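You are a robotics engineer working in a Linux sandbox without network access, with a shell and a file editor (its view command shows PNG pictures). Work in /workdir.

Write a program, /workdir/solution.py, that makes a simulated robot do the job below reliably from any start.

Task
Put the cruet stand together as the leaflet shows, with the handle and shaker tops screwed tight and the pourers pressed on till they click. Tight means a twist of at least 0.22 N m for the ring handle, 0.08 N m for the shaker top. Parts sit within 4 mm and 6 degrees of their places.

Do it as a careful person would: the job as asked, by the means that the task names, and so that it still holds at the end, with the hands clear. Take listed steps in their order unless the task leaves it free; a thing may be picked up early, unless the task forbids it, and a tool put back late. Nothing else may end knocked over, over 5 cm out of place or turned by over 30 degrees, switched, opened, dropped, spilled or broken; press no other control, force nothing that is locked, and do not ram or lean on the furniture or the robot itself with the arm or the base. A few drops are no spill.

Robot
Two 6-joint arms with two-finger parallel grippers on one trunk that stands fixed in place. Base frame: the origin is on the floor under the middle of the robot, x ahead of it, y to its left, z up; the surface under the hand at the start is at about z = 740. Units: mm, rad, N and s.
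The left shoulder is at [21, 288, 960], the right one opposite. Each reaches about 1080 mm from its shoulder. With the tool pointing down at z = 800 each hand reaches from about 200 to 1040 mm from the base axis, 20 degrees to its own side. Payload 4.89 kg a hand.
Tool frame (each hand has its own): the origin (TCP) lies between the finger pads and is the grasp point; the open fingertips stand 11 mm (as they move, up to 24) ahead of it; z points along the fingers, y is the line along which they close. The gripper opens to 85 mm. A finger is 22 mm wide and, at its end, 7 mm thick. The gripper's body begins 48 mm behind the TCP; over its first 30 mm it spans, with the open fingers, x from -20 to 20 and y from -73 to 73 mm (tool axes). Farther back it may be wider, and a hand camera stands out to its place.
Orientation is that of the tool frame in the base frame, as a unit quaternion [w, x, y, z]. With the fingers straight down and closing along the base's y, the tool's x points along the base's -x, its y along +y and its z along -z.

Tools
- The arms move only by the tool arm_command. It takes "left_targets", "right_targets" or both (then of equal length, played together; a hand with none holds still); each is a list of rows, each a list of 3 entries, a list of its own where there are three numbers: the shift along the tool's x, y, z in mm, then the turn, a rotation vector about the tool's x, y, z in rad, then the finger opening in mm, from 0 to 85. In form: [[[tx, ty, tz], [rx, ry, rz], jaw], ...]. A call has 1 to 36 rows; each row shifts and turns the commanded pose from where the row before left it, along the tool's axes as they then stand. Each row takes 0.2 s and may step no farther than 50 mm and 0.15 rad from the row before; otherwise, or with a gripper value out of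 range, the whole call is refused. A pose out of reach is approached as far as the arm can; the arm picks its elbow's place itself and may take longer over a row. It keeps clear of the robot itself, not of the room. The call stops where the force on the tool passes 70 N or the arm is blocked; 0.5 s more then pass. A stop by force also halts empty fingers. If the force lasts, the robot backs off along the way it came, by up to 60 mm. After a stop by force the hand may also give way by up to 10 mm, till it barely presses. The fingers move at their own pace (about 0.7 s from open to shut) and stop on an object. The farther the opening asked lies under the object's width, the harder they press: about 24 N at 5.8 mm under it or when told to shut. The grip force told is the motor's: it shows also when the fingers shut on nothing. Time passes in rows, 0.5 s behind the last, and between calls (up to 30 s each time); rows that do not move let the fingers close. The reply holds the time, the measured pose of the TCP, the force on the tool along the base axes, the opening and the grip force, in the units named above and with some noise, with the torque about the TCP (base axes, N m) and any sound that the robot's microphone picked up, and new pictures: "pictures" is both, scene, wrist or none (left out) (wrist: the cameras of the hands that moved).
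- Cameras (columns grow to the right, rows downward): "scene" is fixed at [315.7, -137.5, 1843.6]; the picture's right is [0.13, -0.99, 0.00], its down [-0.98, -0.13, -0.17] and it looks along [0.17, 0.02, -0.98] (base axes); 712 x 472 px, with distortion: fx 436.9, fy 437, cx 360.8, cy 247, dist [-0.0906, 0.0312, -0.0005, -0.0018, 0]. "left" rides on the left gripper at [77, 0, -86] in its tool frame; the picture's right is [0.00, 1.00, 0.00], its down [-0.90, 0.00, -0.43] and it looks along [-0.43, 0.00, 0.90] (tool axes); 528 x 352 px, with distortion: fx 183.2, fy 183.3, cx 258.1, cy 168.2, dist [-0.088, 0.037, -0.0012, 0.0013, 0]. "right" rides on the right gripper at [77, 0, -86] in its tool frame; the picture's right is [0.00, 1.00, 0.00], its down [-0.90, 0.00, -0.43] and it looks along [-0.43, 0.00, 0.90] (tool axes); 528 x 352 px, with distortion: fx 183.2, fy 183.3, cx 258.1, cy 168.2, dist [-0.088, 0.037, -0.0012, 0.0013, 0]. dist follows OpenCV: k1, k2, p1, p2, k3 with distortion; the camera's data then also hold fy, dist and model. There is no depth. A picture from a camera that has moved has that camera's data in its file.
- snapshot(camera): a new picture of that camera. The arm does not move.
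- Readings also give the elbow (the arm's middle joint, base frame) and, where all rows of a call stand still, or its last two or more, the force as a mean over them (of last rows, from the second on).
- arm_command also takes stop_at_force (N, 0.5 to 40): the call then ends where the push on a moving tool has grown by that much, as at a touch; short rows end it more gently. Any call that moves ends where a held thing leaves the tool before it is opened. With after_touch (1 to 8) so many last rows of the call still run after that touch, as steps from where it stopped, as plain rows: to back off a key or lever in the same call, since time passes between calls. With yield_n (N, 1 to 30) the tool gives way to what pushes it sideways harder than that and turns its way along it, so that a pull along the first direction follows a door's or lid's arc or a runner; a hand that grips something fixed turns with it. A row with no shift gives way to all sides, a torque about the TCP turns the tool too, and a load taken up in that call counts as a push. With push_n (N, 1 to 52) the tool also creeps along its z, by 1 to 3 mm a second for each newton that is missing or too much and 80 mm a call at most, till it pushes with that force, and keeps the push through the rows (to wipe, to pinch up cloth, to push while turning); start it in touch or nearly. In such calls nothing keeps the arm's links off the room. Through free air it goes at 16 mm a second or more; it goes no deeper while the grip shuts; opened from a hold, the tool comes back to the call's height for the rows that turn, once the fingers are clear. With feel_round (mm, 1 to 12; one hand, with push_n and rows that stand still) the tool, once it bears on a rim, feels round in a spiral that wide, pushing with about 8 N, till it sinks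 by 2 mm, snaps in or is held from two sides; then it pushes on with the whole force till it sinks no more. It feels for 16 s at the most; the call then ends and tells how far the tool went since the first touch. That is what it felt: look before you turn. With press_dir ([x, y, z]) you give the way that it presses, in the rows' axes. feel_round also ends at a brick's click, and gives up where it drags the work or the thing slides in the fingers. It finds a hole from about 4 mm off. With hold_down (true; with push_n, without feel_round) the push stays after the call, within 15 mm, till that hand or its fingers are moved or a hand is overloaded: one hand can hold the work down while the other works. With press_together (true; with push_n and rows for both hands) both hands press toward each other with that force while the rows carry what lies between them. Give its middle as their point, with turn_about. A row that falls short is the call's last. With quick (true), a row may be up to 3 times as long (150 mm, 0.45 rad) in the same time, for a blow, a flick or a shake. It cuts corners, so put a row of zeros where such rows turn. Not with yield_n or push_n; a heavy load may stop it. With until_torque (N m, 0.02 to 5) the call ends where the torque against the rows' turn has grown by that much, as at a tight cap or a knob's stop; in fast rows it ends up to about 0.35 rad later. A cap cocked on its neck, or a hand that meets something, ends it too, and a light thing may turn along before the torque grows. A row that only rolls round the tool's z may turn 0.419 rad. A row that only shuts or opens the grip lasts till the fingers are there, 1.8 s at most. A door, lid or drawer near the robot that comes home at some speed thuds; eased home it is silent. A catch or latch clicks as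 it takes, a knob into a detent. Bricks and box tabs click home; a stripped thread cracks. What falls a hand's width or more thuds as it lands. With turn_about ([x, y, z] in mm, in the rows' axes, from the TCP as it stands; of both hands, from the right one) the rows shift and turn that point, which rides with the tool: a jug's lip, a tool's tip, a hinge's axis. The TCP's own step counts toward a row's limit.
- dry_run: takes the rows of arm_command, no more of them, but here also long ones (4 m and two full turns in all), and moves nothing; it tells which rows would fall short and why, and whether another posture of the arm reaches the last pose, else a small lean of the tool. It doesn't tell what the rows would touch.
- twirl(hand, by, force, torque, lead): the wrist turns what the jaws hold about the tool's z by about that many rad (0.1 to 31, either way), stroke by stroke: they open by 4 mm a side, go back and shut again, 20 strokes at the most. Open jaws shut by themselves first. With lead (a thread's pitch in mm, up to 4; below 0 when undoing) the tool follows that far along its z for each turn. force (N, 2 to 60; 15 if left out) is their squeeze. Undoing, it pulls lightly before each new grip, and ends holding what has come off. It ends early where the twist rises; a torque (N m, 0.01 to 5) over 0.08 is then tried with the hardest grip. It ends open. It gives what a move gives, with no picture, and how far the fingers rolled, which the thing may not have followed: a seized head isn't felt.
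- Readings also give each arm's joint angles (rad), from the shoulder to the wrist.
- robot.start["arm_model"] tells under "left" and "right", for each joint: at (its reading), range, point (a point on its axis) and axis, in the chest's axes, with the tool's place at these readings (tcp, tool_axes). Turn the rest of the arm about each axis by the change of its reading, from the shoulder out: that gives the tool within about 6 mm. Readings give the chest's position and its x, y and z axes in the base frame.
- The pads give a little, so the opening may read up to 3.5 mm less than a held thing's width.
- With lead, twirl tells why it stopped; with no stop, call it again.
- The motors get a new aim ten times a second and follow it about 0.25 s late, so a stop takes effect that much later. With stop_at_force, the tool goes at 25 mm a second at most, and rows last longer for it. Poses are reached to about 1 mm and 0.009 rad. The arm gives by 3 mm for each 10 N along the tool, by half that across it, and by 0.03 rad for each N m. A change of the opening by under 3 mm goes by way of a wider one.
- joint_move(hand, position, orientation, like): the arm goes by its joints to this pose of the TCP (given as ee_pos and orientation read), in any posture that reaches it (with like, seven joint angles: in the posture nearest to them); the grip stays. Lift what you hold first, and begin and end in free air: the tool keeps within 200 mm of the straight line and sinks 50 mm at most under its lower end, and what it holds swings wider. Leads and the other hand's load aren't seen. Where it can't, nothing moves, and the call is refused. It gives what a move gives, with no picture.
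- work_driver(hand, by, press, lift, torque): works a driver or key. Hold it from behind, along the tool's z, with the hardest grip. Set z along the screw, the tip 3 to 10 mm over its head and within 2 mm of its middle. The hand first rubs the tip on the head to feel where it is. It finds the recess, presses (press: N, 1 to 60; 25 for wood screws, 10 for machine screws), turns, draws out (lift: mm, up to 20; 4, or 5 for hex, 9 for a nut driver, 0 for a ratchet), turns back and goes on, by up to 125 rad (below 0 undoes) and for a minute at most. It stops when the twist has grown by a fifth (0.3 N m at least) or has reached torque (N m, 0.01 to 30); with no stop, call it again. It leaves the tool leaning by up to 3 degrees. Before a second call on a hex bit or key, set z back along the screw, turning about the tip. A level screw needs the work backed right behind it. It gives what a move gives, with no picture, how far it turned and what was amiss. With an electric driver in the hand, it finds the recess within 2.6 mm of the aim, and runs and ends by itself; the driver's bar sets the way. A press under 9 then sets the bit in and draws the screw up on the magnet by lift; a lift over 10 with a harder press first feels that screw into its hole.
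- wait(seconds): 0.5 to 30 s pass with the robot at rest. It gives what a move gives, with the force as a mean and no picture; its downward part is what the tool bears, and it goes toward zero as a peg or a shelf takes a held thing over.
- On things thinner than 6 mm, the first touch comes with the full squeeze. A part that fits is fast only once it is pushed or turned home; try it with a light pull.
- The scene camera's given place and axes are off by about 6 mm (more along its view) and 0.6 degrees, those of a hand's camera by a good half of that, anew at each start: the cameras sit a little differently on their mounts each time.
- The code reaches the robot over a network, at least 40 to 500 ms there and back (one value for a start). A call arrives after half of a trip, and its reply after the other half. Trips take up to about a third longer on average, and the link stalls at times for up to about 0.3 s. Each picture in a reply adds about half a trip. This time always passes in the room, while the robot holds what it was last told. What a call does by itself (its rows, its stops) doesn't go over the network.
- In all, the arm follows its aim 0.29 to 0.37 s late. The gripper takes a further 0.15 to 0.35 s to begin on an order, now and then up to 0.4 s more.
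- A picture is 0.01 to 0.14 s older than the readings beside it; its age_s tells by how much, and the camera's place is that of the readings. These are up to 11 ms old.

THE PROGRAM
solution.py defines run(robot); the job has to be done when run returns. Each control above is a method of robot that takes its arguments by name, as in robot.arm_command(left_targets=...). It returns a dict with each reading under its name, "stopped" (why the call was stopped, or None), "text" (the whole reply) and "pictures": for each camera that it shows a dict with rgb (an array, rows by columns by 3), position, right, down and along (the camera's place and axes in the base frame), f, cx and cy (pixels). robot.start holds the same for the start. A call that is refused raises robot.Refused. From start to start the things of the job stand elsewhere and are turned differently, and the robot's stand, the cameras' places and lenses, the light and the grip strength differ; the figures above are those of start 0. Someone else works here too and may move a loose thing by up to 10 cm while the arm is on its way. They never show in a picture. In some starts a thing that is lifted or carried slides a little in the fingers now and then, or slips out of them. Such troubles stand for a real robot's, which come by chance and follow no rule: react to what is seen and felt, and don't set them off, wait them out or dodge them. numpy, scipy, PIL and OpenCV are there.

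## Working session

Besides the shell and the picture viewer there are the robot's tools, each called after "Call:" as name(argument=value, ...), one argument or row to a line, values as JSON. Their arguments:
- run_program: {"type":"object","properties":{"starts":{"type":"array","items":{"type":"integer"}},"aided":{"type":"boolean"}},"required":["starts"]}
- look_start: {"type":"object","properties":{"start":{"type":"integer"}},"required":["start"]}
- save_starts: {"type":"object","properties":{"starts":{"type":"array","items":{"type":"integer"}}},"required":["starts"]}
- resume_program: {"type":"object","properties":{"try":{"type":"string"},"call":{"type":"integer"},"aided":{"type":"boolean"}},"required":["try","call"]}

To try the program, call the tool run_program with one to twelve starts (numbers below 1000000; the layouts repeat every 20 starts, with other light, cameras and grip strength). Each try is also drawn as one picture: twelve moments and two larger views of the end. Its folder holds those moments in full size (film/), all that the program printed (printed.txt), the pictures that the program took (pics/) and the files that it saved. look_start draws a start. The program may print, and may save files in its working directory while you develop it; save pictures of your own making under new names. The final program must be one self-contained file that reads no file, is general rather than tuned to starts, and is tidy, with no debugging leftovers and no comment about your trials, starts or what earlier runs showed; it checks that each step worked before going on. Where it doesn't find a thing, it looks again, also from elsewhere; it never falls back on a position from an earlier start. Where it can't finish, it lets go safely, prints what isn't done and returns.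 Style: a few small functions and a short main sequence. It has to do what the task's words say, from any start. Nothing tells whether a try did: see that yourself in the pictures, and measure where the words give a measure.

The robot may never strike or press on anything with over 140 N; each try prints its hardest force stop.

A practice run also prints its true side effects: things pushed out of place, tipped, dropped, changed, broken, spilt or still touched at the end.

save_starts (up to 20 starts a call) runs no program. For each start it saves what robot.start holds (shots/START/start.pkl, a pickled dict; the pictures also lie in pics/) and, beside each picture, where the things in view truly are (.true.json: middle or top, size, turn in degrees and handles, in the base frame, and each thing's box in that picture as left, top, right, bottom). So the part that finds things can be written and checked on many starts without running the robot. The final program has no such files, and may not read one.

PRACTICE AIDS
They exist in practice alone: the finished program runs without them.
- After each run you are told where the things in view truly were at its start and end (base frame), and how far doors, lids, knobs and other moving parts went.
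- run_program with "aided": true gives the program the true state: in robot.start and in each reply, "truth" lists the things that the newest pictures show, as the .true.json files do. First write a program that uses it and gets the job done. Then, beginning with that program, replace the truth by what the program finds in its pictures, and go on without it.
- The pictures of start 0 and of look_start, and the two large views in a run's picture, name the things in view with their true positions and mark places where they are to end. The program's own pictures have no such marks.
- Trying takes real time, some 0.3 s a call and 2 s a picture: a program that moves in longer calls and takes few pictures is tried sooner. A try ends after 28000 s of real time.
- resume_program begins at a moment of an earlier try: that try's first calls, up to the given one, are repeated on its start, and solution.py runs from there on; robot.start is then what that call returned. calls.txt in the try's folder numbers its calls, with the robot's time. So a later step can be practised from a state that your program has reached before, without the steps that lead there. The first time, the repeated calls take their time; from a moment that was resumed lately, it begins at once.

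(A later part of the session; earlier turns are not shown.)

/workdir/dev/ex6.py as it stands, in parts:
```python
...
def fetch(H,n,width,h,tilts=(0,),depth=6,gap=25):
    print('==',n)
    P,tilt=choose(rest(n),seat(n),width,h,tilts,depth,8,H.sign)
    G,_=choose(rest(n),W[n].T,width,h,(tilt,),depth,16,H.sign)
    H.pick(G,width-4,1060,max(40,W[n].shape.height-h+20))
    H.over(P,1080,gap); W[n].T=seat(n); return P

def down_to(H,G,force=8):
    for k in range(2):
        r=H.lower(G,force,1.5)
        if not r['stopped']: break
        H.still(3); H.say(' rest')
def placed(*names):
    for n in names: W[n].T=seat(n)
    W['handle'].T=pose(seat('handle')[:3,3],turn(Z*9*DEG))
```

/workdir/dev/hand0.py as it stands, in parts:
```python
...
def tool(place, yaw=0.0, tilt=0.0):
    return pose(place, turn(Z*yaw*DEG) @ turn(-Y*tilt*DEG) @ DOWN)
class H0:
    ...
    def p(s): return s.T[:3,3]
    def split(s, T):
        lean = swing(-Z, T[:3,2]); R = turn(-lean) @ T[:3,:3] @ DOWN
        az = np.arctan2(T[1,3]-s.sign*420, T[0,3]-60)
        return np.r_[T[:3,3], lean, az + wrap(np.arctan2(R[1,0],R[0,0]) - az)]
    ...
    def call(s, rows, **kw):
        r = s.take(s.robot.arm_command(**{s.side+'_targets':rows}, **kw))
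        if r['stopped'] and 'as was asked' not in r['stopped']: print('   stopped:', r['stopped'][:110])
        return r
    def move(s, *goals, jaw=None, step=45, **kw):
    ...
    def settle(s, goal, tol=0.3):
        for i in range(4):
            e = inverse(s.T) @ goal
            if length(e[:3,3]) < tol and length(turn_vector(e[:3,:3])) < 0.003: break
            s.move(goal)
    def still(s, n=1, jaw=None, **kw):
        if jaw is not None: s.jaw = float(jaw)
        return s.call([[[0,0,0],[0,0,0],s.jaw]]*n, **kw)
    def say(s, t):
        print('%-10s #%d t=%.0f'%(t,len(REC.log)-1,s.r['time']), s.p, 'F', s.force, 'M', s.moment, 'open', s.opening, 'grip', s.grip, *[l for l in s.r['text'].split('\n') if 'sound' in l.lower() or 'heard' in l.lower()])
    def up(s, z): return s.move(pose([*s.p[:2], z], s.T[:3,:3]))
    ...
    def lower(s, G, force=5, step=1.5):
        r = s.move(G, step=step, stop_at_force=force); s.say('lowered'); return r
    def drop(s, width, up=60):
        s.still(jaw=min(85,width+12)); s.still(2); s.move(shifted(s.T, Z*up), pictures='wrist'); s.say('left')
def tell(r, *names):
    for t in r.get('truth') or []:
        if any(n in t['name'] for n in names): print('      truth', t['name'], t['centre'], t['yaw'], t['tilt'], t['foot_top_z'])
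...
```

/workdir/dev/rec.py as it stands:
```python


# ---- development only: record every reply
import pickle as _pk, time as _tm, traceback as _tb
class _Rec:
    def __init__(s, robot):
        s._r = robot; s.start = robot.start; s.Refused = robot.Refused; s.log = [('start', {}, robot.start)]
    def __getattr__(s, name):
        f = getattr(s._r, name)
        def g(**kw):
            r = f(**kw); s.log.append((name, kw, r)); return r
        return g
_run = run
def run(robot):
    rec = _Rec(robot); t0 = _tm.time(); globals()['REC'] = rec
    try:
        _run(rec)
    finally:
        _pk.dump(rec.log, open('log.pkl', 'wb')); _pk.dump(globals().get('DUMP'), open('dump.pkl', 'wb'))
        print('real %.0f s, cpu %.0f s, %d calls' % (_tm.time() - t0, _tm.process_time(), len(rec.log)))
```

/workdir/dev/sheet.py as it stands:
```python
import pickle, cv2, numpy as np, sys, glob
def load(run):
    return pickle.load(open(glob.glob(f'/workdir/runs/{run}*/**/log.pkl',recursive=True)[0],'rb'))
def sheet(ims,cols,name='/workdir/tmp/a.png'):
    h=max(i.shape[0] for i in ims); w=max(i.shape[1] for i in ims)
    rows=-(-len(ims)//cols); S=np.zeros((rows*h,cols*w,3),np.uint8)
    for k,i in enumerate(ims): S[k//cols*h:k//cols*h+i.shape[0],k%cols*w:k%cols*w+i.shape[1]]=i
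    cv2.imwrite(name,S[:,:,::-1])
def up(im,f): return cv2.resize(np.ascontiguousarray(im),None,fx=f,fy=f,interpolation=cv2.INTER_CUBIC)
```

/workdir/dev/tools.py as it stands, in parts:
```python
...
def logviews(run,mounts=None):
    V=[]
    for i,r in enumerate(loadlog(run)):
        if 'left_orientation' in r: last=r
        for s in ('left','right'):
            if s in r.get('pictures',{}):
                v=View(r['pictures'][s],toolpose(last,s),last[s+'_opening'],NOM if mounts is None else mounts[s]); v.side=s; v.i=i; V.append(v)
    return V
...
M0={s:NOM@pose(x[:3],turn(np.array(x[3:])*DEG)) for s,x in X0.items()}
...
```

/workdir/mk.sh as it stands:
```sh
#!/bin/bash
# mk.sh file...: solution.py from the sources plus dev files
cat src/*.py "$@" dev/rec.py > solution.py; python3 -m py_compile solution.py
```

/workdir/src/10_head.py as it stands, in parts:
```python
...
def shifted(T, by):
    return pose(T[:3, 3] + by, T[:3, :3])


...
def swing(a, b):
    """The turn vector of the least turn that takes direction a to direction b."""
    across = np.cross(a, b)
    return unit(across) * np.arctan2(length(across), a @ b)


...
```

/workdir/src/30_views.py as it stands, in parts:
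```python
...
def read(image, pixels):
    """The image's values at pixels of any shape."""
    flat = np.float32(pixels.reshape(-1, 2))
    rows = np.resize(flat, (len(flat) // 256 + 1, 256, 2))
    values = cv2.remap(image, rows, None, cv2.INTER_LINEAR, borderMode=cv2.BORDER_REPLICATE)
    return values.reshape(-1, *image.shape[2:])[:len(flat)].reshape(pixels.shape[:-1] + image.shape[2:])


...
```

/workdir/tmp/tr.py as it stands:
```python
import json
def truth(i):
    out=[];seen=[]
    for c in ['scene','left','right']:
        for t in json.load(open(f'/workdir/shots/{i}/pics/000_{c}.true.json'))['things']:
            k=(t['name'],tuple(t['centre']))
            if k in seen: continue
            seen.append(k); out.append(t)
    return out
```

Call:
resume_program(
  try="012_start0",
  call=343,
  aided=true,
)

```text
start 0: the program ran to its end; ended at 709 s after 64 calls; force stops 0; side effects: cruet salt top is still touched; picture: runs/013_start0/film.png
truly, at the start (base frame, mm): marble cruet base middle [609.0, -6.0, 816.0], turned -90.0 degrees; ring gallery middle [603.0, 288.0, 754.0], turned 177.0 degrees; wooden stem middle [771.0, 168.0, 791.0], turned -90.0 degrees; cork coaster middle [483.0, 10.0, 744.0], turned 8.0 degrees; green oil cruet middle [891.0, -266.0, 791.0], turned -26.0 degrees; cork coaster middle [492.0, 157.0, 744.0], turned 7.0 degrees; red vinegar cruet middle [577.0, -169.0, 800.0], turned -162.0 degrees; white salt shaker middle [848.0, -380.0, 775.0], turned -67.0 degrees; black pepper shaker middle [748.0, -89.0, 757.0], turned -179.0 degrees; yellow mustard pot middle [430.0, -390.0, 767.0], turned -39.0 degrees; blue pot liner middle [473.0, -143.0, 772.0], turned -89.0 degrees; yellow pot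 lid middle [679.0, -156.0, 763.0], turned -118.0 degrees; ring handle middle [780.0, -23.0, 768.0], turned 148.0 degrees; green pourer middle [710.0, -76.0, 760.0], turned -115.0 degrees; red pourer middle [566.0, -408.0, 760.0], turned 43.0 degrees; shaker top middle [531.0, -249.0, 756.0], turned -18.0 degrees
truly, at the end (base frame, mm): marble cruet base middle [609.0, -6.0, 816.0], turned -90.0 degrees; ring gallery middle [607.0, -6.0, 793.0], turned -90.0 degrees; wooden stem middle [634.0, -6.0, 840.0], turned 47.0 degrees; cork coaster middle [634.0, -59.0, 764.0], turned -112.0 degrees; green oil cruet middle [891.0, -266.0, 791.0], turned -26.0 degrees; cork coaster middle [634.0, 45.0, 764.0], turned 127.0 degrees; red vinegar cruet middle [577.0, -169.0, 800.0], turned -162.0 degrees; white salt shaker middle [584.0, 60.0, 795.0], turned 89.0 degrees; black pepper shaker middle [748.0, -89.0, 757.0], turned -179.0 degrees; blue pot liner middle [579.0, -6.0, 797.0], turned 61.0 degrees; yellow pot lid middle [580.0, -6.0, 835.0], turned 16.0 degrees; ring handle middle [634.0, -6.0, 911.0], turned 10.0 degrees; green pourer middle [710.0, -76.0, 760.0], turned -115.0 degrees; red pourer middle [566.0, -408.0, 760.0], turned 43.0 degrees; shaker top middle [583.0, 61.0, 830.0], turned -41.0 degrees; shaker top middle [692.0, -350.0, 756.0], turned 11.0 degrees
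584.0, 60.0, 832.0] 57.0 1 [824.0, 839.0]
regrip     #24 t=636 [583.4  59.5 849.1] F [0.  0.3 0.3] M [-0.01  0.    0.01] open 34.8 grip 24.2
turn       #25 t=639 [583.8  59.5 848.7] F [-0.8 -0.7  5.4] M [-0.02  0.05 -0.04] open 34.8 grip 24.2
      truth white salt shaker [584.0, 60.0, 795.0] -16.0 0 [760.0, 830.0]
      truth shaker top [584.0, 60.0, 831.0] 0.0 0 [823.0, 839.0]
turn       #26 t=642 [583.3  59.8 848.2] F [-0.4 -0.3  4. ] M [-0.04 -0.08 -0.03] open 34.8 grip 23.6
      truth white salt shaker [584.0, 60.0, 795.0] -18.0 0 [760.0, 830.0]
      truth shaker top [584.0, 60.0, 831.0] -57.0 0 [823.0, 838.0]
regrip     #34 t=654 [582.9  59.7 848.5] F [0.4 0.9 0.6] M [0.   0.04 0.  ] open 34.7 grip 24.0
turn       #35 t=657 [583.1  60.  848. ] F [-0.6 -1.   3.7] M [-0.03  0.06  0.02] open 34.7 grip 24.0
      truth white salt shaker [583.0, 60.0, 795.0] -19.0 0 [760.0, 830.0]
      truth shaker top [583.0, 60.0, 830.0] -114.0 0 [823.0, 838.0]
turn       #36 t=660 [583.3  60.2 847.7] F [2.1 0.8 3.4] M [ 0.04 -0.11  0.01] open 34.7 grip 24.0
      truth white salt shaker [584.0, 60.0, 795.0] -43.0 0 [760.0, 830.0]
      truth shaker top [584.0, 60.0, 830.0] -171.0 0 [822.0, 837.0]
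regrip     #44 t=673 [583.3  59.4 847.5] F [ 0.  -0.2  0.6] M [-0.02  0.01 -0.01] open 34.6 grip 24.2
turn       #45 t=676 [583.2  60.2 847.3] F [-1.   2.5  5.9] M [0.24 0.04 0.05] open 34.6 grip 23.9
      truth white salt shaker [584.0, 60.0, 795.0] -99.0 0 [760.0, 830.0]
      truth shaker top [584.0, 60.0, 830.0] 131.0 0 [822.0, 837.0]
turn       #46 t=678 [584.2  60.  847.4] F [-0.3  0.1  3.9] M [ 0.06 -0.02  0.04] open 34.6 grip 23.6
      truth white salt shaker [584.0, 60.0, 795.0] -157.0 0 [760.0, 830.0]
      truth shaker top [585.0, 60.0, 830.0] 74.0 1 [822.0, 838.0]
regrip     #54 t=691 [583.4  59.8 847.5] F [-0.6  0.   0.8] M [0.01 0.02 0.01] open 35.3 grip 23.6
turn       #55 t=694 [584.1  60.  847.3] F [0.2 0.1 6.4] M [ 0.02 -0.02  0.06] open 35.3 grip 23.6
      truth white salt shaker [584.0, 60.0, 795.0] 146.0 0 [760.0, 830.0]
      truth shaker top [584.0, 60.0, 830.0] 17.0 0 [822.0, 837.0]
turn       #56 t=696 [584.6  60.1 847.4] F [1.  1.1 6. ] M [ 0.   -0.04  0.01] open 35.3 grip 24.2
      truth white salt shaker [585.0, 60.0, 795.0] 89.0 0 [760.0, 830.0]
      truth shaker top [585.0, 60.0, 830.0] -41.0 0 [822.0, 837.0]
regrip     #64 t=709 [582.9  60.  847.1] F [-0.3 -0.3  0.6] M [ 0.01 -0.02  0.07] open 34.9 grip 24.5
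real 130 s, cpu 3 s, 65 calls
```

```bash
cd /workdir; cat runs/013_start0/printed.txt | cut -c1-450 | head -24
```

```text
[(-180, 12, True), (-165, 4, False), (-150, 5, False), (-135, 10, False), (-120, 15, True), (-105, 25, True), (-90, 16, True), (-75, 16, True), (-60, 16, True), (-45, 16, True), (-30, 14, True), (-15, 12, True), (0, 12, True), (15, 4, True), (30, 5, True), (45, 10, True), (60, 15, True), (75, 25, True), (90, 17, True), (105, 0, True), (120, -11, True), (135, -11, True), (150, 1, True), (165, 12, True)]
turn       #1 t=592 [583.9  59.9 850.9] F [-0.9 -0.5  6.2] M [-0.05  0.06  0.01] open 34.4 grip 23.6
      truth white salt shaker [584.0, 60.0, 795.0] 4.0 0 [760.0, 830.0]
      truth shaker top [584.0, 60.0, 834.0] -16.0 0 [826.0, 841.0]
turn       #2 t=595 [584.   60.1 850.5] F [-1.5 -0.2  3.3] M [0.12 0.03 0.03] open 34.4 grip 23.3
      truth white salt shaker [584.0, 60.0, 795.0] 2.0 0 [760.0, 830.0]
      truth shaker top [584.0, 60.0, 833.0] -73.0 0 [826.0, 841.0]
regrip     #7 t=604 [583.4  59.7 850.9] F [ 0.  -0.2  0.3] M [ 0.01 -0.02 -0.01] open 34.2 grip 23.8
turn       #8 t=607 [583.4  60.1 850.4] F [-0.6  0.   4.2] M [0.1  0.07 0.01] open 34.2 grip 24.5
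      truth white salt shaker [584.0, 60.0, 795.0] 0.0 0 [760.0, 830.0]
      truth shaker top [584.0, 60.0, 833.0] -131.0 0 [825.0, 840.0]
turn       #9 t=610 [583.7  60.4 850. ] F [1.  0.3 3.9] M [ 0.01 -0.03 -0.02] open 34.2 grip 23.5
      truth white salt shaker [585.0, 60.0, 795.0] -6.0 0 [760.0, 830.0]
      truth shaker top [584.0, 60.0, 833.0] 172.0 0 [825.0, 840.0]
regrip     #17 t=622 [583.4  60.  850.4] F [0.6 0.3 0.6] M [0.04 0.01 0.  ] open 34.7 grip 23.6
turn       #18 t=624 [583.5  60.  849.8] F [-1.2 -1.2  4.6] M [0.07 0.11 0.04] open 34.7 grip 23.8
      truth white salt shaker [584.0, 60.0, 795.0] -10.0 1 [760.0, 830.0]
      truth shaker top [584.0, 60.0, 832.0] 115.0 1 [824.0, 840.0]
turn       #19 t=627 [583.8  60.6 849.1] F [-0.7 -0.3  4. ] M [ 0.1  -0.07  0.02] open 34.7 grip 24.1
      truth white salt shaker [584.0, 60.0, 795.0] -13.0 1 [760.0, 830.0]
      truth shaker top [584.0, 60.0, 832.0] 57.0 1 [824.0, 839.0]
regrip     #24 t=636 [583.4  59.5 849.1] F [0.  0.3 0.3] M [-0.01  0.    0.01] open 34.8 grip 24.2
turn       #25 t=639 [583.8  59.5 848.7] F [-0.8 -0.7  5.4] M [-0.02  0.05 -0.04] open 34.8 grip 24.2
      truth white salt shaker [584.0, 60.0, 795.0] -16.0 0 [760.0, 830.0]
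```

```bash
cd /workdir; cat > dev/ex11.py <<'E'
def mz(H,n=4):
    m=[H.moment[2]]
    for j in range(n-1): H.still(1); m.append(H.moment[2])
    return np.array(m)
def run(robot):
    L,R=H0(robot,'left'),H0(robot,'right')
    for f in (10,15,20,25,30,40):
        R.still(4,push_n=f); R.say('push %d'%f)
        r=R.call([[[0,0,0],[0,0,.04],0]]*8,push_n=f,pictures='wrist'); R.say('turn'); print('   ',mz(R),*[l for l in r['text'].split('\n') if not l.startswith(('left','right','time','chest'))]); tell(r,'salt','top')
E
./mk.sh dev/hand0.py dev/ex6.py dev/ex11.py; tail -1 runs/013_start0/calls.txt
```

```text
407 708.6 s arm_command
```

Call:
resume_program(
  try="013_start0",
  call=407,
  aided=true,
)

```text
start 0: the program ran to its end; ended at 746 s after 30 calls; force stops 0; side effects: cruet gallery is still touched; cruet salt is still touched; cruet salt top is still touched; picture: runs/014_start0/film.png
truly, at the start (base frame, mm): marble cruet base middle [609.0, -6.0, 816.0], turned -90.0 degrees; ring gallery middle [603.0, 288.0, 754.0], turned 177.0 degrees; wooden stem middle [771.0, 168.0, 791.0], turned -90.0 degrees; cork coaster middle [483.0, 10.0, 744.0], turned 8.0 degrees; green oil cruet middle [891.0, -266.0, 791.0], turned -26.0 degrees; cork coaster middle [492.0, 157.0, 744.0], turned 7.0 degrees; red vinegar cruet middle [577.0, -169.0, 800.0], turned -162.0 degrees; white salt shaker middle [848.0, -380.0, 775.0], turned -67.0 degrees; black pepper shaker middle [748.0, -89.0, 757.0], turned -179.0 degrees; yellow mustard pot middle [430.0, -390.0, 767.0], turned -39.0 degrees; blue pot liner middle [473.0, -143.0, 772.0], turned -89.0 degrees; yellow pot lid middle [679.0, -156.0, 763.0], turned -118.0 degrees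; ring handle middle [780.0, -23.0, 768.0], turned 148.0 degrees; green pourer middle [710.0, -76.0, 760.0], turned -115.0 degrees; red pourer middle [566.0, -408.0, 760.0], turned 43.0 degrees; shaker top middle [531.0, -249.0, 756.0], turned -18.0 degrees
truly, at the end (base frame, mm): marble cruet base middle [609.0, -6.0, 816.0], turned -90.0 degrees; ring gallery middle [607.0, -6.0, 793.0], turned -91.0 degrees; wooden stem middle [634.0, -6.0, 840.0], turned 47.0 degrees; green oil cruet middle [891.0, -266.0, 791.0], turned -26.0 degrees; cork coaster middle [634.0, 45.0, 764.0], turned 127.0 degrees; red vinegar cruet middle [577.0, -169.0, 800.0], turned -162.0 degrees; white salt shaker middle [585.0, 60.0, 795.0], turned 6.0 degrees; black pepper shaker middle [748.0, -89.0, 757.0], turned -179.0 degrees; yellow mustard pot middle [579.0, -6.0, 787.0], turned 97.0 degrees; yellow pot lid middle [580.0, -6.0, 835.0], turned 16.0 degrees; ring handle middle [634.0, -6.0, 911.0], turned 10.0 degrees; red pourer middle [566.0, -408.0, 760.0], turned 43.0 degrees; shaker top middle [585.0, 61.0, 830.0], turned -135.0 degrees; shaker top middle [692.0, -350.0, 756.0], turned 11.0 degrees; slate grey board middle [672.0, 248.0, 753.0], turned -90.0 degrees; slate grey board middle [666.0, -250.0, 744.0], turned -90.0 degrees
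n 34.8 grip 23.6
turn       #2 t=710 [583.2  61.5 847. ] F [-1.   0.8  9.9] M [0.1  0.07 0.08] open 34.8 grip 23.5
    [0.08 0.03 0.02 0.01]
      truth white salt shaker [583.0, 61.0, 795.0] 76.0 0 [760.0, 830.0]
      truth shaker top [583.0, 61.0, 830.0] -58.0 0 [822.0, 837.0]
      truth shaker top [692.0, -350.0, 756.0] 11.0 0 [749.0, 764.0]
push 15    #6 t=714 [583.5  61.3 846.8] F [-0.2  1.3 14. ] M [0.04 0.   0.  ] open 34.8 grip 24.1
turn       #7 t=716 [584.3  60.7 846.5] F [ 0.3  0.8 13.6] M [ 0.03 -0.07  0.07] open 34.8 grip 23.5
    [0.07 0.04 0.   0.  ]
      truth white salt shaker [584.0, 61.0, 795.0] 65.0 0 [760.0, 830.0]
      truth shaker top [584.0, 61.0, 830.0] -76.0 0 [822.0, 837.0]
      truth shaker top [692.0, -350.0, 756.0] 11.0 0 [749.0, 764.0]
push 20    #11 t=721 [584.4  60.9 843.3] F [-0.8  1.1 17.9] M [ 0.03  0.02 -0.01] open 34.8 grip 23.8
turn       #12 t=723 [584.2  61.1 835.2] F [ 0.2  0.6 15.3] M [ 0.05 -0.08  0.07] open 34.0 grip 24.1
    [ 0.07 -0.01  0.01  0.  ]
      truth white salt shaker [584.0, 61.0, 795.0] 60.0 0 [760.0, 830.0]
      truth shaker top [584.0, 61.0, 830.0] -80.0 0 [822.0, 837.0]
push 25    #16 t=728 [583.9  60.6 826.3] F [ 0.3 -1.2 16.7] M [-0.06  0.02  0.03] open 34.0 grip 23.8
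turn       #17 t=730 [585.   60.4 821. ] F [ 0.4 -1.7 24.6] M [-0.14  0.18  0.13] open 34.0 grip 24.1
    [0.13 0.13 0.13 0.15]
      truth white salt shaker [585.0, 60.0, 795.0] 43.0 0 [760.0, 830.0]
      truth shaker top [585.0, 60.0, 830.0] -98.0 0 [822.0, 837.0]
      truth shaker top [692.0, -350.0, 756.0] 11.0 0 [749.0, 764.0]
push 30    #21 t=734 [584.9  60.4 821. ] F [-0.9 -3.3 29. ] M [-0.15  0.18  0.08] open 34.0 grip 23.8
turn       #22 t=737 [585.4  60.1 821. ] F [-0.8 -3.1 30.3] M [-0.12  0.13  0.2 ] open 34.0 grip 23.7
    [0.2  0.18 0.13 0.12]
      truth white salt shaker [585.0, 60.0, 795.0] 24.0 0 [760.0, 830.0]
      truth shaker top [585.0, 60.0, 830.0] -116.0 0 [822.0, 837.0]
      truth shaker top [692.0, -350.0, 756.0] 11.0 0 [749.0, 764.0]
push 40    #26 t=741 [585.4  60.2 820.9] F [-1.8 -5.4 38.8] M [-0.17  0.19  0.12] open 34.0 grip 23.9
turn       #27 t=743 [585.2  60.4 821. ] F [-2.7 -4.6 41.5] M [-0.3   0.34  0.42] open 34.0 grip 23.6
    [0.42 0.4  0.36 0.37]
      truth white salt shaker [585.0, 60.0, 795.0] 6.0 0 [760.0, 830.0]
      truth shaker top [585.0, 61.0, 830.0] -134.0 0 [822.0, 837.0]
      truth shaker top [692.0, -350.0, 756.0] 11.0 0 [749.0, 764.0]
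real 96 s, cpu 2 s, 31 calls
```

```bash
cd /workdir; cat runs/014_start0/printed.txt | cut -c1-450 | head -12
```

```text
push 10    #1 t=707 [583.6  60.4 847. ] F [ 1.4 -1.1 10.1] M [0.   0.07 0.01] open 34.8 grip 23.6
turn       #2 t=710 [583.2  61.5 847. ] F [-1.   0.8  9.9] M [0.1  0.07 0.08] open 34.8 grip 23.5
    [0.08 0.03 0.02 0.01]
      truth white salt shaker [583.0, 61.0, 795.0] 76.0 0 [760.0, 830.0]
      truth shaker top [583.0, 61.0, 830.0] -58.0 0 [822.0, 837.0]
      truth shaker top [692.0, -350.0, 756.0] 11.0 0 [749.0, 764.0]
push 15    #6 t=714 [583.5  61.3 846.8] F [-0.2  1.3 14. ] M [0.04 0.   0.  ] open 34.8 grip 24.1
turn       #7 t=716 [584.3  60.7 846.5] F [ 0.3  0.8 13.6] M [ 0.03 -0.07  0.07] open 34.8 grip 23.5
    [0.07 0.04 0.   0.  ]
      truth white salt shaker [584.0, 61.0, 795.0] 65.0 0 [760.0, 830.0]
      truth shaker top [584.0, 61.0, 830.0] -76.0 0 [822.0, 837.0]
      truth shaker top [692.0, -350.0, 756.0] 11.0 0 [749.0, 764.0]
```

```bash
cd /workdir; cat > dev/ex11.py <<'E'
def rel(r):
    t={(x['name']):x for x in r['truth'] if 'shaker' in x['name'] and abs(x['centre'][1]-60)<20}
    a,b=t['shaker top'],t['white salt shaker']; print('     top',a['yaw'],'shaker',b['yaw'],'rel',(a['yaw']-b['yaw']+180)%360-180,a['centre'],a['tilt'])
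def run(robot):
    L,R=H0(robot,'left'),H0(robot,'right')
    R.still(jaw=44); R.move(tool([584,60,870],75)); R.still(jaw=20); R.still(2); R.settle(tool([584,60,865],75))
    R.lower(tool([584,60,852],75),4,.7); R.still(1,pictures='wrist'); rel(R.r)
    for f in (20,30,40,50):
        R.still(4,push_n=f); R.say('push %d'%f)
        for k in range(3):
            r=R.call([[[0,0,0],[0,0,.05],20]]*6,push_n=f,pictures='wrist'); R.say('turn'); rel(r)
    R.move(shifted(R.T,Z*30),pictures='wrist'); rel(R.r)
E
./mk.sh dev/hand0.py dev/ex6.py dev/ex11.py
```

```text
(no output)
```

Call:
resume_program(
  try="013_start0",
  call=407,
  aided=true,
)

```text
start 0: the program ran to its end; ended at 752 s after 27 calls; force stops 0; side effects: cruet salt top is still touched; picture: runs/015_start0/film.png
truly, at the start (base frame, mm): marble cruet base middle [609.0, -6.0, 816.0], turned -90.0 degrees; ring gallery middle [603.0, 288.0, 754.0], turned 177.0 degrees; wooden stem middle [771.0, 168.0, 791.0], turned -90.0 degrees; cork coaster middle [483.0, 10.0, 744.0], turned 8.0 degrees; green oil cruet middle [891.0, -266.0, 791.0], turned -26.0 degrees; cork coaster middle [492.0, 157.0, 744.0], turned 7.0 degrees; red vinegar cruet middle [577.0, -169.0, 800.0], turned -162.0 degrees; white salt shaker middle [848.0, -380.0, 775.0], turned -67.0 degrees; black pepper shaker middle [748.0, -89.0, 757.0], turned -179.0 degrees; yellow mustard pot middle [430.0, -390.0, 767.0], turned -39.0 degrees; blue pot liner middle [473.0, -143.0, 772.0], turned -89.0 degrees; yellow pot lid middle [679.0, -156.0, 763.0], turned -118.0 degrees; ring handle middle [780.0, -23.0, 768.0], turned 148.0 degrees; green pourer middle [710.0, -76.0, 760.0], turned -115.0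 degrees; red pourer middle [566.0, -408.0, 760.0], turned 43.0 degrees; shaker top middle [531.0, -249.0, 756.0], turned -18.0 degrees
truly, at the end (base frame, mm): marble cruet base middle [609.0, -6.0, 816.0], turned -90.0 degrees; ring gallery middle [607.0, -6.0, 793.0], turned -90.0 degrees; wooden stem middle [634.0, -6.0, 840.0], turned 47.0 degrees; cork coaster middle [634.0, -59.0, 764.0], turned -112.0 degrees; green oil cruet middle [891.0, -266.0, 791.0], turned -26.0 degrees; cork coaster middle [634.0, 45.0, 764.0], turned 127.0 degrees; red vinegar cruet middle [577.0, -169.0, 800.0], turned -162.0 degrees; white salt shaker middle [584.0, 60.0, 797.0], turned 25.0 degrees; black pepper shaker middle [748.0, -89.0, 757.0], turned -179.0 degrees; yellow mustard pot middle [579.0, -6.0, 787.0], turned 97.0 degrees; blue pot liner middle [579.0, -6.0, 797.0], turned 61.0 degrees; yellow pot lid middle [580.0, -6.0, 835.0], turned 16.0 degrees; ring handle middle [634.0, -6.0, 911.0], turned 10.0 degrees; green pourer middle [710.0, -76.0, 760.0], turned -115.0 degrees; red pourer middle [566.0, -408.0, 760.0], turned 43.0 degrees; shaker top middle [581.0, 65.0, 831.0], turned -126.0 degrees
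.8  0.  18.2] M [-0.04  0.09  0.02] open 22.5 grip 0.1
turn       #12 t=723 [584.9  61.5 860. ] F [-1.6  0.7 20. ] M [-0.03 -0.05  0.02] open 21.4 grip 4.7
     top -53.0 shaker 89.0 rel -142.0 [585.0, 60.0, 830.0] 0
turn       #13 t=725 [585.2  61.6 860. ] F [ 0.8  2.6 19.2] M [ 0.02 -0.05  0.08] open 21.3 grip 3.6
     top -59.0 shaker 85.0 rel -144.0 [585.0, 60.0, 830.0] 1
turn       #14 t=727 [585.4  61.3 859.8] F [ 1.4 -0.5 19.3] M [-0.1   0.02  0.06] open 21.6 grip 3.6
     top -70.0 shaker 81.0 rel -151.0 [584.0, 60.0, 830.0] 0
push 30    #15 t=729 [585.8  61.3 859.7] F [ 1.3 -0.8 29. ] M [-0.04  0.07 -0.01] open 22.4 grip 5.4
turn       #16 t=731 [586.2  61.  859.7] F [ 2.5 -1.5 29.9] M [-0.09  0.03  0.12] open 22.1 grip 6.8
     top -74.0 shaker 76.0 rel -150.0 [584.0, 59.0, 830.0] 0
turn       #17 t=733 [586.3  60.9 859.5] F [-0.8 -2.2 29.5] M [-0.06  0.16  0.11] open 22.1 grip 7.2
     top -86.0 shaker 65.0 rel -151.0 [583.0, 60.0, 829.0] 0
turn       #18 t=735 [586.5  60.5 859.3] F [ 1.6 -2.  30.1] M [0.01 0.04 0.12] open 22.2 grip 7.1
     top -93.0 shaker 57.0 rel -150.0 [583.0, 60.0, 830.0] 1
push 40    #19 t=736 [586.7  60.8 859. ] F [-0.9 -2.9 40. ] M [0.09 0.15 0.02] open 23.1 grip 8.4
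turn       #20 t=738 [587.1  60.8 858.5] F [-0.9 -4.3 39.6] M [0.06 0.14 0.19] open 24.8 grip 11.7
     top -101.0 shaker 50.0 rel -151.0 [584.0, 62.0, 830.0] 2
turn       #21 t=741 [587.2  62.9 857.3] F [ 1.9  0.2 39.1] M [ 0.19 -0.23 -0.03] open 24.2 grip 6.7
     top -104.0 shaker 46.0 rel -150.0 [583.0, 61.0, 830.0] 1
turn       #22 t=743 [588.9  63.7 856.3] F [ 4.7  4.3 38.1] M [ 0.07 -0.47  0.11] open 24.2 grip 6.1
     top -107.0 shaker 43.0 rel -150.0 [583.0, 60.0, 830.0] 1
push 50    #23 t=745 [589.4  63.5 855.6] F [ 3.3  1.9 50.3] M [-0.02 -0.48  0.  ] open 24.7 grip 9.8
turn       #24 t=748 [587.7  61.1 832.6] F [6.7 2.1 7.8] M [ 0.   -0.09  0.03] open 37.1 grip 5.7
     top -110.0 shaker 40.0 rel -150.0 [582.0, 59.0, 830.0] 1
   stopped: stopped in row 6 (right hand): the held thing left the tool; the commanded pose is now the measured one
turn       #25 t=749 [588.8  61.7 822.6] F [ 0.5 -1.7  4.9] M [0.   0.06 0.02] open 52.8 grip 1.2
     top -109.0 shaker 41.0 rel -150.0 [581.0, 62.0, 830.0] 3
turn       #26 t=751 [594.1  61.3 811.7] F [ 6.5 -7.5 42.4] M [0.17 0.61 0.27] open 76.6 grip 0.0
     top -125.0 shaker 26.0 rel -151.0 [580.0, 66.0, 831.0] 10
     top -126.0 shaker 25.0 rel -151.0 [580.0, 66.0, 831.0] 10
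real 67 s, cpu 2 s, 28 calls
```

```bash
cd /workdir; cat runs/015_start0/printed.txt | cut -c1-450 | head -12
```

```text
lowered    #9 t=717 [583.8  60.4 860.9] F [-0.1  0.5  2. ] M [-0.02  0.05  0.01] open 20.5 grip 0.4
     top -40.0 shaker 94.0 rel -134.0 [584.0, 60.0, 830.0] 0
push 20    #11 t=721 [584.2  61.1 860.1] F [-1.8  0.  18.2] M [-0.04  0.09  0.02] open 22.5 grip 0.1
turn       #12 t=723 [584.9  61.5 860. ] F [-1.6  0.7 20. ] M [-0.03 -0.05  0.02] open 21.4 grip 4.7
     top -53.0 shaker 89.0 rel -142.0 [585.0, 60.0, 830.0] 0
turn       #13 t=725 [585.2  61.6 860. ] F [ 0.8  2.6 19.2] M [ 0.02 -0.05  0.08] open 21.3 grip 3.6
     top -59.0 shaker 85.0 rel -144.0 [585.0, 60.0, 830.0] 1
turn       #14 t=727 [585.4  61.3 859.8] F [ 1.4 -0.5 19.3] M [-0.1   0.02  0.06] open 21.6 grip 3.6
     top -70.0 shaker 81.0 rel -151.0 [584.0, 60.0, 830.0] 0
push 30    #15 t=729 [585.8  61.3 859.7] F [ 1.3 -0.8 29. ] M [-0.04  0.07 -0.01] open 22.4 grip 5.4
turn       #16 t=731 [586.2  61.  859.7] F [ 2.5 -1.5 29.9] M [-0.09  0.03  0.12] open 22.1 grip 6.8
     top -74.0 shaker 76.0 rel -150.0 [584.0, 59.0, 830.0] 0
```

```bash
cd /workdir; cat > dev/ex11.py <<'E'
def rel(r):
    t={(x['name']):x for x in r['truth'] if 'shaker' in x['name'] and abs(x['centre'][1]-60)<20}
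    a,b=t['shaker top'],t['white salt shaker']; print('     top',a['yaw'],'shaker',b['yaw'],'rel',(a['yaw']-b['yaw']+180)%360-180,a['centre'],a['tilt'])
def run(robot):
    L,R=H0(robot,'left'),H0(robot,'right')
    W0=22
    C=np.array([583.6,59.8])
    R.still(jaw=44); R.move(tool([*C,870],75)); R.still(jaw=W0); R.still(2); R.settle(tool([*C,865],75))
    R.lower(tool([*C,852],75),4,.7); R.still(1,pictures='wrist'); rel(R.r)
    def push(f,turn_by,n,**kw):
        e=R.T[:3,:3].T@np.r_[C-R.p[:2],0]; w=R.T[:3,:3].T@swing(R.T[:3,2],-Z)
        return R.call([[[e[0],e[1],0],[w[0],w[1],0],W0]]+[[[0,0,0],[0,0,turn_by],W0]]*n,push_n=f,**kw)
    for f in (15,25,32,38,44):
        push(f,0,3); R.say('push %d'%f)
        if f<20: continue
        for k in range(3):
            r=push(f,.05,5,pictures='wrist'); R.say('turn'); rel(r)
        if R.opening>28: break
    R.move(shifted(R.T,Z*30),pictures='wrist'); rel(R.r)
E
./mk.sh dev/hand0.py dev/ex6.py dev/ex11.py
```

```text
(no output)
```

Call:
resume_program(
  try="013_start0",
  call=407,
  aided=true,
)

```text
start 0: the program ran to its end; ended at 754 s after 28 calls; force stops 0; side effects: none; picture: runs/016_start0/film.png
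truly, at the start (base frame, mm): marble cruet base middle [609.0, -6.0, 816.0], turned -90.0 degrees; ring gallery middle [603.0, 288.0, 754.0], turned 177.0 degrees; wooden stem middle [771.0, 168.0, 791.0], turned -90.0 degrees; cork coaster middle [483.0, 10.0, 744.0], turned 8.0 degrees; green oil cruet middle [891.0, -266.0, 791.0], turned -26.0 degrees; cork coaster middle [492.0, 157.0, 744.0], turned 7.0 degrees; red vinegar cruet middle [577.0, -169.0, 800.0], turned -162.0 degrees; white salt shaker middle [848.0, -380.0, 775.0], turned -67.0 degrees; black pepper shaker middle [748.0, -89.0, 757.0], turned -179.0 degrees; yellow mustard pot middle [430.0, -390.0, 767.0], turned -39.0 degrees; blue pot liner middle [473.0, -143.0, 772.0], turned -89.0 degrees; yellow pot lid middle [679.0, -156.0, 763.0], turned -118.0 degrees; ring handle middle [780.0, -23.0, 768.0], turned 148.0 degrees; green pourer middle [710.0, -76.0, 760.0], turned -115.0 degrees; red pourer middle [566.0, -408.0, 760.0], turned 43.0 degrees; shaker top middle [531.0, -249.0, 756.0], turned -18.0 degrees
truly, at the end (base frame, mm): marble cruet base middle [609.0, -6.0, 816.0], turned -90.0 degrees; ring gallery middle [607.0, -6.0, 793.0], turned -91.0 degrees; wooden stem middle [634.0, -6.0, 840.0], turned 47.0 degrees; green oil cruet middle [891.0, -266.0, 791.0], turned -26.0 degrees; cork coaster middle [634.0, 45.0, 764.0], turned 127.0 degrees; red vinegar cruet middle [577.0, -169.0, 800.0], turned -162.0 degrees; white salt shaker middle [583.0, 60.0, 795.0], turned 61.0 degrees; black pepper shaker middle [748.0, -89.0, 757.0], turned -179.0 degrees; yellow mustard pot middle [579.0, -6.0, 787.0], turned 97.0 degrees; blue pot liner middle [579.0, -6.0, 797.0],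 turned 61.0 degrees; yellow pot lid middle [580.0, -6.0, 835.0], turned 16.0 degrees; ring handle middle [634.0, -6.0, 911.0], turned 10.0 degrees; green pourer middle [710.0, -76.0, 760.0], turned -115.0 degrees; red pourer middle [566.0, -408.0, 760.0], turned 43.0 degrees; shaker top middle [583.0, 60.0, 830.0], turned -90.0 degrees; shaker top middle [692.0, -350.0, 756.0], turned 11.0 degrees
  -1.  23.5] M [0.01 0.17 0.02] open 23.2 grip 3.3
turn       #13 t=724 [584.2  60.  858.9] F [-0.3  0.  25.5] M [0.05 0.07 0.06] open 24.3 grip 5.8
     top -48.0 shaker 93.0 rel -141.0 [584.0, 60.0, 830.0] 0
turn       #14 t=726 [583.5  59.3 858.9] F [ 0.6 -0.4 24. ] M [0.03 0.03 0.02] open 24.3 grip 8.8
     top -54.0 shaker 91.0 rel -145.0 [584.0, 60.0, 830.0] 0
turn       #15 t=729 [583.9  59.5 859. ] F [-0.1 -0.8 26.2] M [ 0.01 -0.02  0.01] open 24.2 grip 7.7
     top -62.0 shaker 89.0 rel -151.0 [584.0, 60.0, 829.0] 0
push 32    #16 t=731 [583.6  59.7 858.9] F [ 0.8 -0.4 32.3] M [-0.01 -0.02 -0.01] open 24.2 grip 6.5
turn       #17 t=733 [584.2  60.1 858.8] F [ 0.6 -0.1 32.1] M [-0.05 -0.02  0.11] open 25.1 grip 9.5
     top -64.0 shaker 87.0 rel -151.0 [584.0, 60.0, 829.0] 0
turn       #18 t=735 [584.2  60.  858.8] F [ 1.1 -1.4 31.5] M [-0.08 -0.02  0.22] open 25.1 grip 8.6
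     top -67.0 shaker 84.0 rel -151.0 [584.0, 60.0, 829.0] 0
turn       #19 t=737 [583.1  59.8 858.6] F [ 1.5 -0.3 30.7] M [-0.07 -0.05  0.1 ] open 25.2 grip 10.0
     top -71.0 shaker 80.0 rel -151.0 [584.0, 60.0, 829.0] 0
push 38    #20 t=738 [583.3  59.9 858.5] F [-0.6 -2.2 37.6] M [-0.07 -0.01  0.  ] open 25.2 grip 9.6
turn       #21 t=740 [584.4  59.6 858.5] F [ 0.2 -2.1 38.1] M [-0.12  0.03  0.14] open 25.6 grip 10.4
     top -74.0 shaker 77.0 rel -151.0 [584.0, 60.0, 829.0] 0
turn       #22 t=743 [583.4  60.3 858.3] F [ 0.  -1.3 37.5] M [-0.03  0.01  0.06] open 25.6 grip 14.0
     top -77.0 shaker 74.0 rel -151.0 [584.0, 60.0, 829.0] 0
turn       #23 t=745 [583.7  60.1 858.5] F [ 0.3 -0.8 38.5] M [-0.01 -0.02  0.13] open 25.2 grip 11.2
     top -80.0 shaker 71.0 rel -151.0 [584.0, 60.0, 829.0] 0
push 44    #24 t=746 [583.6  59.8 858.3] F [ 0.   0.2 44.1] M [ 0.01 -0.01 -0.05] open 25.2 grip 10.7
turn       #25 t=748 [583.7  60.  858.2] F [-0.6 -0.7 46.2] M [0.   0.07 0.12] open 25.8 grip 11.9
     top -83.0 shaker 68.0 rel -151.0 [584.0, 60.0, 829.0] 0
turn       #26 t=750 [583.2  59.6 858.4] F [ 0.  -0.3 45.2] M [-0.03  0.03  0.12] open 25.8 grip 12.7
     top -86.0 shaker 64.0 rel -150.0 [583.0, 60.0, 829.0] 0
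turn       #27 t=752 [583.8  59.9 858.3] F [-0.7 -0.6 46. ] M [0.   0.11 0.12] open 25.9 grip 13.0
     top -90.0 shaker 61.0 rel -151.0 [584.0, 60.0, 829.0] 0
   stopped: stopped in row 1 (right hand): the held thing left the tool; the commanded pose is now the measured one
     top -90.0 shaker 61.0 rel -151.0 [583.0, 60.0, 830.0] 0
real 70 s, cpu 2 s, 29 calls
```

```bash
cd /workdir; cat runs/016_start0/printed.txt | cut -c1-450 | head -14
```

```text
lowered    #9 t=717 [583.9  60.4 860.4] F [0.5 0.7 2.2] M [-0.02  0.02  0.01] open 22.5 grip 0.4
     top -40.0 shaker 94.0 rel -134.0 [584.0, 60.0, 830.0] 0
push 15    #11 t=720 [584.   60.6 859.8] F [-0.4  1.2 14.9] M [-0.01  0.05 -0.01] open 23.2 grip 1.5
push 25    #12 t=722 [584.2  60.7 859.6] F [-1.  -1.  23.5] M [0.01 0.17 0.02] open 23.2 grip 3.3
turn       #13 t=724 [584.2  60.  858.9] F [-0.3  0.  25.5] M [0.05 0.07 0.06] open 24.3 grip 5.8
     top -48.0 shaker 93.0 rel -141.0 [584.0, 60.0, 830.0] 0
turn       #14 t=726 [583.5  59.3 858.9] F [ 0.6 -0.4 24. ] M [0.03 0.03 0.02] open 24.3 grip 8.8
     top -54.0 shaker 91.0 rel -145.0 [584.0, 60.0, 830.0] 0
turn       #15 t=729 [583.9  59.5 859. ] F [-0.1 -0.8 26.2] M [ 0.01 -0.02  0.01] open 24.2 grip 7.7
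     top -62.0 shaker 89.0 rel -151.0 [584.0, 60.0, 829.0] 0
push 32    #16 t=731 [583.6  59.7 858.9] F [ 0.8 -0.4 32.3] M [-0.01 -0.02 -0.01] open 24.2 grip 6.5
turn       #17 t=733 [584.2  60.1 858.8] F [ 0.6 -0.1 32.1] M [-0.05 -0.02  0.11] open 25.1 grip 9.5
     top -64.0 shaker 87.0 rel -151.0 [584.0, 60.0, 829.0] 0
turn       #18 t=735 [584.2  60.  858.8] F [ 1.1 -1.4 31.5] M [-0.08 -0.02  0.22] open 25.1 grip 8.6
```

```bash
cd /workdir; cat > dev/ex12.py <<'E'
def extra(r): print('     ',*[l for l in r['text'].split('\n') if not l.startswith(('left','right','time','chest'))])
def run(robot):
    L,R=H0(robot,'left'),H0(robot,'right')
    placed('c1','c2','gallery','stem','pot','liner','lid','salt','top')
    R.up(1080)
    G=tool([0,0,0],0,10); G[:3,3]=np.array([692,-350,760])-G[:3,:3]@(np.array([77,0,-86])+150*np.array([-.43,0,.9])); R.move(tool([690,-350,1080])); R.move(G,pictures='wrist')
    T=(0,-8,-15,8,15)
    P=fetch(R,'green',46,42,T,8,35); down_to(R,shifted(P,-Z*3)); R.drop(44,170); tell(R.r,'green')
    P=fetch(R,'red',46,42,T,8,35); down_to(R,shifted(P,-Z*3)); R.drop(44,170); tell(R.r,'red')
    P=fetch(R,'gp',27,2,(0,),5,20); R.lower(shifted(P,-Z*3),3,.7); R.still(3,pictures='wrist'); R.say('touch'); tell(R.r,'green')
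    for f in (4,8,12,15,18):
        r=R.still(6,push_n=f,pictures='wrist'); R.say('push %d'%f); extra(r); tell(r,'green pourer')
    R.drop(27,60); tell(R.r,'green')
E
./mk.sh dev/hand0.py dev/ex6.py dev/ex12.py; tail -1 runs/016_start0/calls.txt
```

```text
435 753.6 s arm_command
```

Call:
resume_program(
  try="016_start0",
  call=435,
  aided=true,
)

```text
start 0: the program ran to its end; ended at 909 s after 86 calls; force stops 0; side effects: none; picture: runs/017_start0/film.png
truly, at the start (base frame, mm): marble cruet base middle [609.0, -6.0, 816.0], turned -90.0 degrees; ring gallery middle [603.0, 288.0, 754.0], turned 177.0 degrees; wooden stem middle [771.0, 168.0, 791.0], turned -90.0 degrees; cork coaster middle [483.0, 10.0, 744.0], turned 8.0 degrees; green oil cruet middle [891.0, -266.0, 791.0], turned -26.0 degrees; cork coaster middle [492.0, 157.0, 744.0], turned 7.0 degrees; red vinegar cruet middle [577.0, -169.0, 800.0], turned -162.0 degrees; white salt shaker middle [848.0, -380.0, 775.0], turned -67.0 degrees; black pepper shaker middle [748.0, -89.0, 757.0], turned -179.0 degrees; yellow mustard pot middle [430.0, -390.0, 767.0], turned -39.0 degrees; blue pot liner middle [473.0, -143.0, 772.0], turned -89.0 degrees; yellow pot lid middle [679.0, -156.0, 763.0], turned -118.0 degrees; ring handle middle [780.0, -23.0, 768.0], turned 148.0 degrees; green pourer middle [710.0, -76.0, 760.0], turned -115.0 degrees; red pourer middle [566.0, -408.0, 760.0], turned 43.0 degrees; shaker top middle [531.0, -249.0, 756.0], turned -18.0 degrees
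truly, at the end (base frame, mm): marble cruet base middle [609.0, -6.0, 816.0], turned -90.0 degrees; ring gallery middle [607.0, -6.0, 793.0], turned -90.0 degrees; wooden stem middle [634.0, -6.0, 840.0], turned 47.0 degrees; cork coaster middle [634.0, -59.0, 764.0], turned -112.0 degrees; green oil cruet middle [635.0, 46.0, 820.0], turned -78.0 degrees; cork coaster middle [635.0, 45.0, 764.0], turned 127.0 degrees; red vinegar cruet middle [634.0, -58.0, 820.0], turned -72.0 degrees; white salt shaker middle [583.0, 60.0, 795.0], turned 61.0 degrees; black pepper shaker middle [752.0, -90.0, 757.0], turned 174.0 degrees; yellow mustard pot middle [579.0, -6.0, 787.0], turned 97.0 degrees; yellow pot lid middle [580.0, -6.0, 835.0], turned 16.0 degrees; ring handle middle [634.0, -6.0, 911.0], turned 10.0 degrees; green pourer middle [635.0, 46.0, 881.0], turned 17.0 degrees; red pourer middle [566.0, -408.0, 760.0], turned 43.0 degrees; shaker top middle [583.0, 60.0, 830.0], turned -90.0 degrees; shaker top middle [692.0, -350.0, 756.0], turned 12.0 degrees
th green pourer [710.0, -76.0, 760.0] -115.0 0 [740.0, 780.0]
== red
   chose [ 13.95 180.   -15.  ] body 18.72818282743805
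   chose [ 25.   0. -15.] body 25.0
grip       #43 t=829 [ 572.7 -168.   812.8] F [ 0.1  0.5 -0.3] M [-0.01 -0.02  0.  ] open 46.2 grip 23.6
lifted     #45 t=832 [ 572.1 -169.2  850.6] F [ 0.3 -0.7 -0.6] M [-0.02  0.04 -0.03] open 46.2 grip 23.7
lowered    #52 t=848 [633.5 -62.5 832.2] F [-0.4 -0.2  3.8] M [-0.02  0.01  0.  ] open 46.2 grip 24.0
left       #55 t=853 [ 633.2  -62.2 1000.4] F [0.4 0.2 1.7] M [0.01 0.01 0.03] open 56.3 grip 0.1
      truth red vinegar cruet [634.0, -58.0, 820.0] -72.0 0 [769.0, 871.0]
      truth red pourer [566.0, -408.0, 760.0] 43.0 0 [740.0, 780.0]
== gp
   chose [7.29 0.   0.  ] body 25.0
   chose [  4.15 135.     0.  ] body 6.458994697443369
grip       #68 t=872 [709.1 -76.7 765.8] F [0.  0.1 0.9] M [-0.04 -0.02  0.01] open 26.7 grip 23.4
lifted     #70 t=874 [710.1 -75.4 805.6] F [ 0.6 -0.3  0.4] M [0.01 0.02 0.04] open 26.7 grip 23.2
lowered    #77 t=894 [633.5  45.7 886.9] F [ 0.5  0.2 -1.7] M [ 0.04  0.02 -0.03] open 26.7 grip 24.1 heard: snap
touch      #78 t=895 [633.6  45.7 887. ] F [-0.3 -0.9 -1.3] M [0.01 0.   0.02] open 26.7 grip 24.1
      truth green oil cruet [634.0, 45.0, 820.0] -76.0 0 [769.0, 871.0]
      truth green pourer [634.0, 46.0, 881.0] 20.0 0 [861.0, 901.0]
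push 4     #79 t=897 [634.   46.  886.6] F [-1.  -0.2  3.9] M [-0.02  0.05 -0.02] open 26.7 grip 24.3
     
      truth green pourer [634.0, 46.0, 881.0] 20.0 0 [861.0, 901.0]
push 8     #80 t=899 [633.7  46.2 886.6] F [0.1 0.1 7.4] M [-0.05  0.03  0.  ] open 26.7 grip 24.1
     
      truth green pourer [634.0, 46.0, 881.0] 20.0 0 [861.0, 901.0]
push 12    #81 t=901 [634.   45.9 886.4] F [ 0.1  0.4 10.9] M [-0.02  0.02  0.  ] open 26.7 grip 23.8
     
      truth green pourer [634.0, 46.0, 881.0] 20.0 0 [861.0, 901.0]
push 15    #82 t=903 [634.1  45.9 885.2] F [ 0.  -0.1 14.5] M [0.02 0.   0.02] open 26.7 grip 23.6
     
      truth green pourer [634.0, 46.0, 881.0] 17.0 0 [861.0, 901.0]
push 18    #83 t=905 [634.5  46.  885. ] F [ 0.4  0.2 16.9] M [0.   0.03 0.01] open 26.4 grip 23.8
     
      truth green pourer [635.0, 46.0, 881.0] 17.0 0 [861.0, 901.0]
left       #86 t=909 [633.5  45.6 935.3] F [-0.2 -0.7 -1.3] M [0.02 0.03 0.04] open 39.8 grip 0.1
      truth green oil cruet [635.0, 46.0, 820.0] -78.0 0 [769.0, 871.0]
      truth green pourer [635.0, 46.0, 881.0] 17.0 0 [861.0, 901.0]
real 150 s, cpu 9 s, 87 calls
```

```bash
cd /workdir; cat runs/017_start0/printed.txt | cut -c1-200 | head -32
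```

```text
== green
   chose [ 11.38  45.   -15.  ] body 12.272264959329728
   chose [ 25.   0. -15.] body 25.0
grip       #16 t=782 [ 887.3 -265.8  803.2] F [-0.8 -0.4  0.1] M [ 0.   -0.02  0.05] open 46.0 grip 23.7
lifted     #18 t=785 [ 887.4 -265.6  843.6] F [ 0.  -0.4 -0.8] M [0.02 0.   0.  ] open 46.0 grip 23.6
lowered    #25 t=800 [631.7  48.2 832.6] F [ 1.2 -0.9  0.7] M [ 0.   -0.01  0.  ] open 45.3 grip 22.5
 rest      #26 t=802 [631.5  48.3 832.8] F [ 3.3 -1.4  0.8] M [-0.08 -0.09  0.02] open 45.3 grip 22.8
lowered    #27 t=803 [631.5  48.3 832.5] F [ 2.2 -0.5  6.2] M [-0.01  0.04 -0.02] open 45.3 grip 22.7
left       #30 t=808 [ 630.1   48.8 1000. ] F [ 0.   0.5 -1. ] M [0.01 0.02 0.05] open 56.2 grip 0.1
      truth green oil cruet [634.0, 46.0, 820.0] -76.0 0 [769.0, 871.0]
      truth green pourer [710.0, -76.0, 760.0] -115.0 0 [740.0, 780.0]
== red
   chose [ 13.95 180.   -15.  ] body 18.72818282743805
   chose [ 25.   0. -15.] body 25.0
grip       #43 t=829 [ 572.7 -168.   812.8] F [ 0.1  0.5 -0.3] M [-0.01 -0.02  0.  ] open 46.2 grip 23.6
lifted     #45 t=832 [ 572.1 -169.2  850.6] F [ 0.3 -0.7 -0.6] M [-0.02  0.04 -0.03] open 46.2 grip 23.7
lowered    #52 t=848 [633.5 -62.5 832.2] F [-0.4 -0.2  3.8] M [-0.02  0.01  0.  ] open 46.2 grip 24.0
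left       #55 t=853 [ 633.2  -62.2 1000.4] F [0.4 0.2 1.7] M [0.01 0.01 0.03] open 56.3 grip 0.1
      truth red vinegar cruet [634.0, -58.0, 820.0] -72.0 0 [769.0, 871.0]
      truth red pourer [566.0, -408.0, 760.0] 43.0 0 [740.0, 780.0]
== gp
   chose [7.29 0.   0.  ] body 25.0
   chose [  4.15 135.     0.  ] body 6.458994697443369
grip       #68 t=872 [709.1 -76.7 765.8] F [0.  0.1 0.9] M [-0.04 -0.02  0.01] open 26.7 grip 23.4
lifted     #70 t=874 [710.1 -75.4 805.6] F [ 0.6 -0.3  0.4] M [0.01 0.02 0.04] open 26.7 grip 23.2
lowered    #77 t=894 [633.5  45.7 886.9] F [ 0.5  0.2 -1.7] M [ 0.04  0.02 -0.03] open 26.7 grip 24.1 heard: snap
touch      #78 t=895 [633.6  45.7 887. ] F [-0.3 -0.9 -1.3] M [0.01 0.   0.02] open 26.7 grip 24.1
      truth green oil cruet [634.0, 45.0, 820.0] -76.0 0 [769.0, 871.0]
      truth green pourer [634.0, 46.0, 881.0] 20.0 0 [861.0, 901.0]
push 4     #79 t=897 [634.   46.  886.6] F [-1.  -0.2  3.9] M [-0.02  0.05 -0.02] open 26.7 grip 24.3
     
      truth green pourer [634.0, 46.0, 881.0] 20.0 0 [861.0, 901.0]
```

```bash
cd /workdir; python3 -c "
exec(open('dev/tools.py').read())
V=logviews('017_start0',M0); print([(v.i,v.side) for v in V])
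g=lambda i:(255*(i/255.)**.75).astype(np.uint8)
V2=logviews('009_start0',M0); print([(v.i,v.side) for v in V2])
f=lambda V,i:[v for v in V if v.i==i][-1]
sheet([g(up(f(V,3).rgb[130:210,215:305],5))[:400,:450]]+[g(up(v.rgb[110:310,150:375],2)) for v in (f(V,45),f(V,55),f(V,78),f(V2,16),f(V2,63))],3)
"
```

```text
[(0, 'right'), (3, 'right'), (16, 'right'), (18, 'right'), (30, 'right'), (43, 'right'), (45, 'right'), (55, 'right'), (68, 'right'), (70, 'right'), (78, 'right'), (79, 'right'), (80, 'right'), (81, 'right'), (82, 'right'), (83, 'right'), (86, 'right')]
[(0, 'left'), (0, 'right'), (14, 'left'), (16, 'left'), (26, 'left'), (39, 'left'), (41, 'left'), (48, 'left'), (61, 'left'), (63, 'left'), (90, 'left'), (103, 'left'), (105, 'left'), (121, 'left'), (129, 'left'), (131, 'left'), (139, 'left'), (147, 'left')]
```

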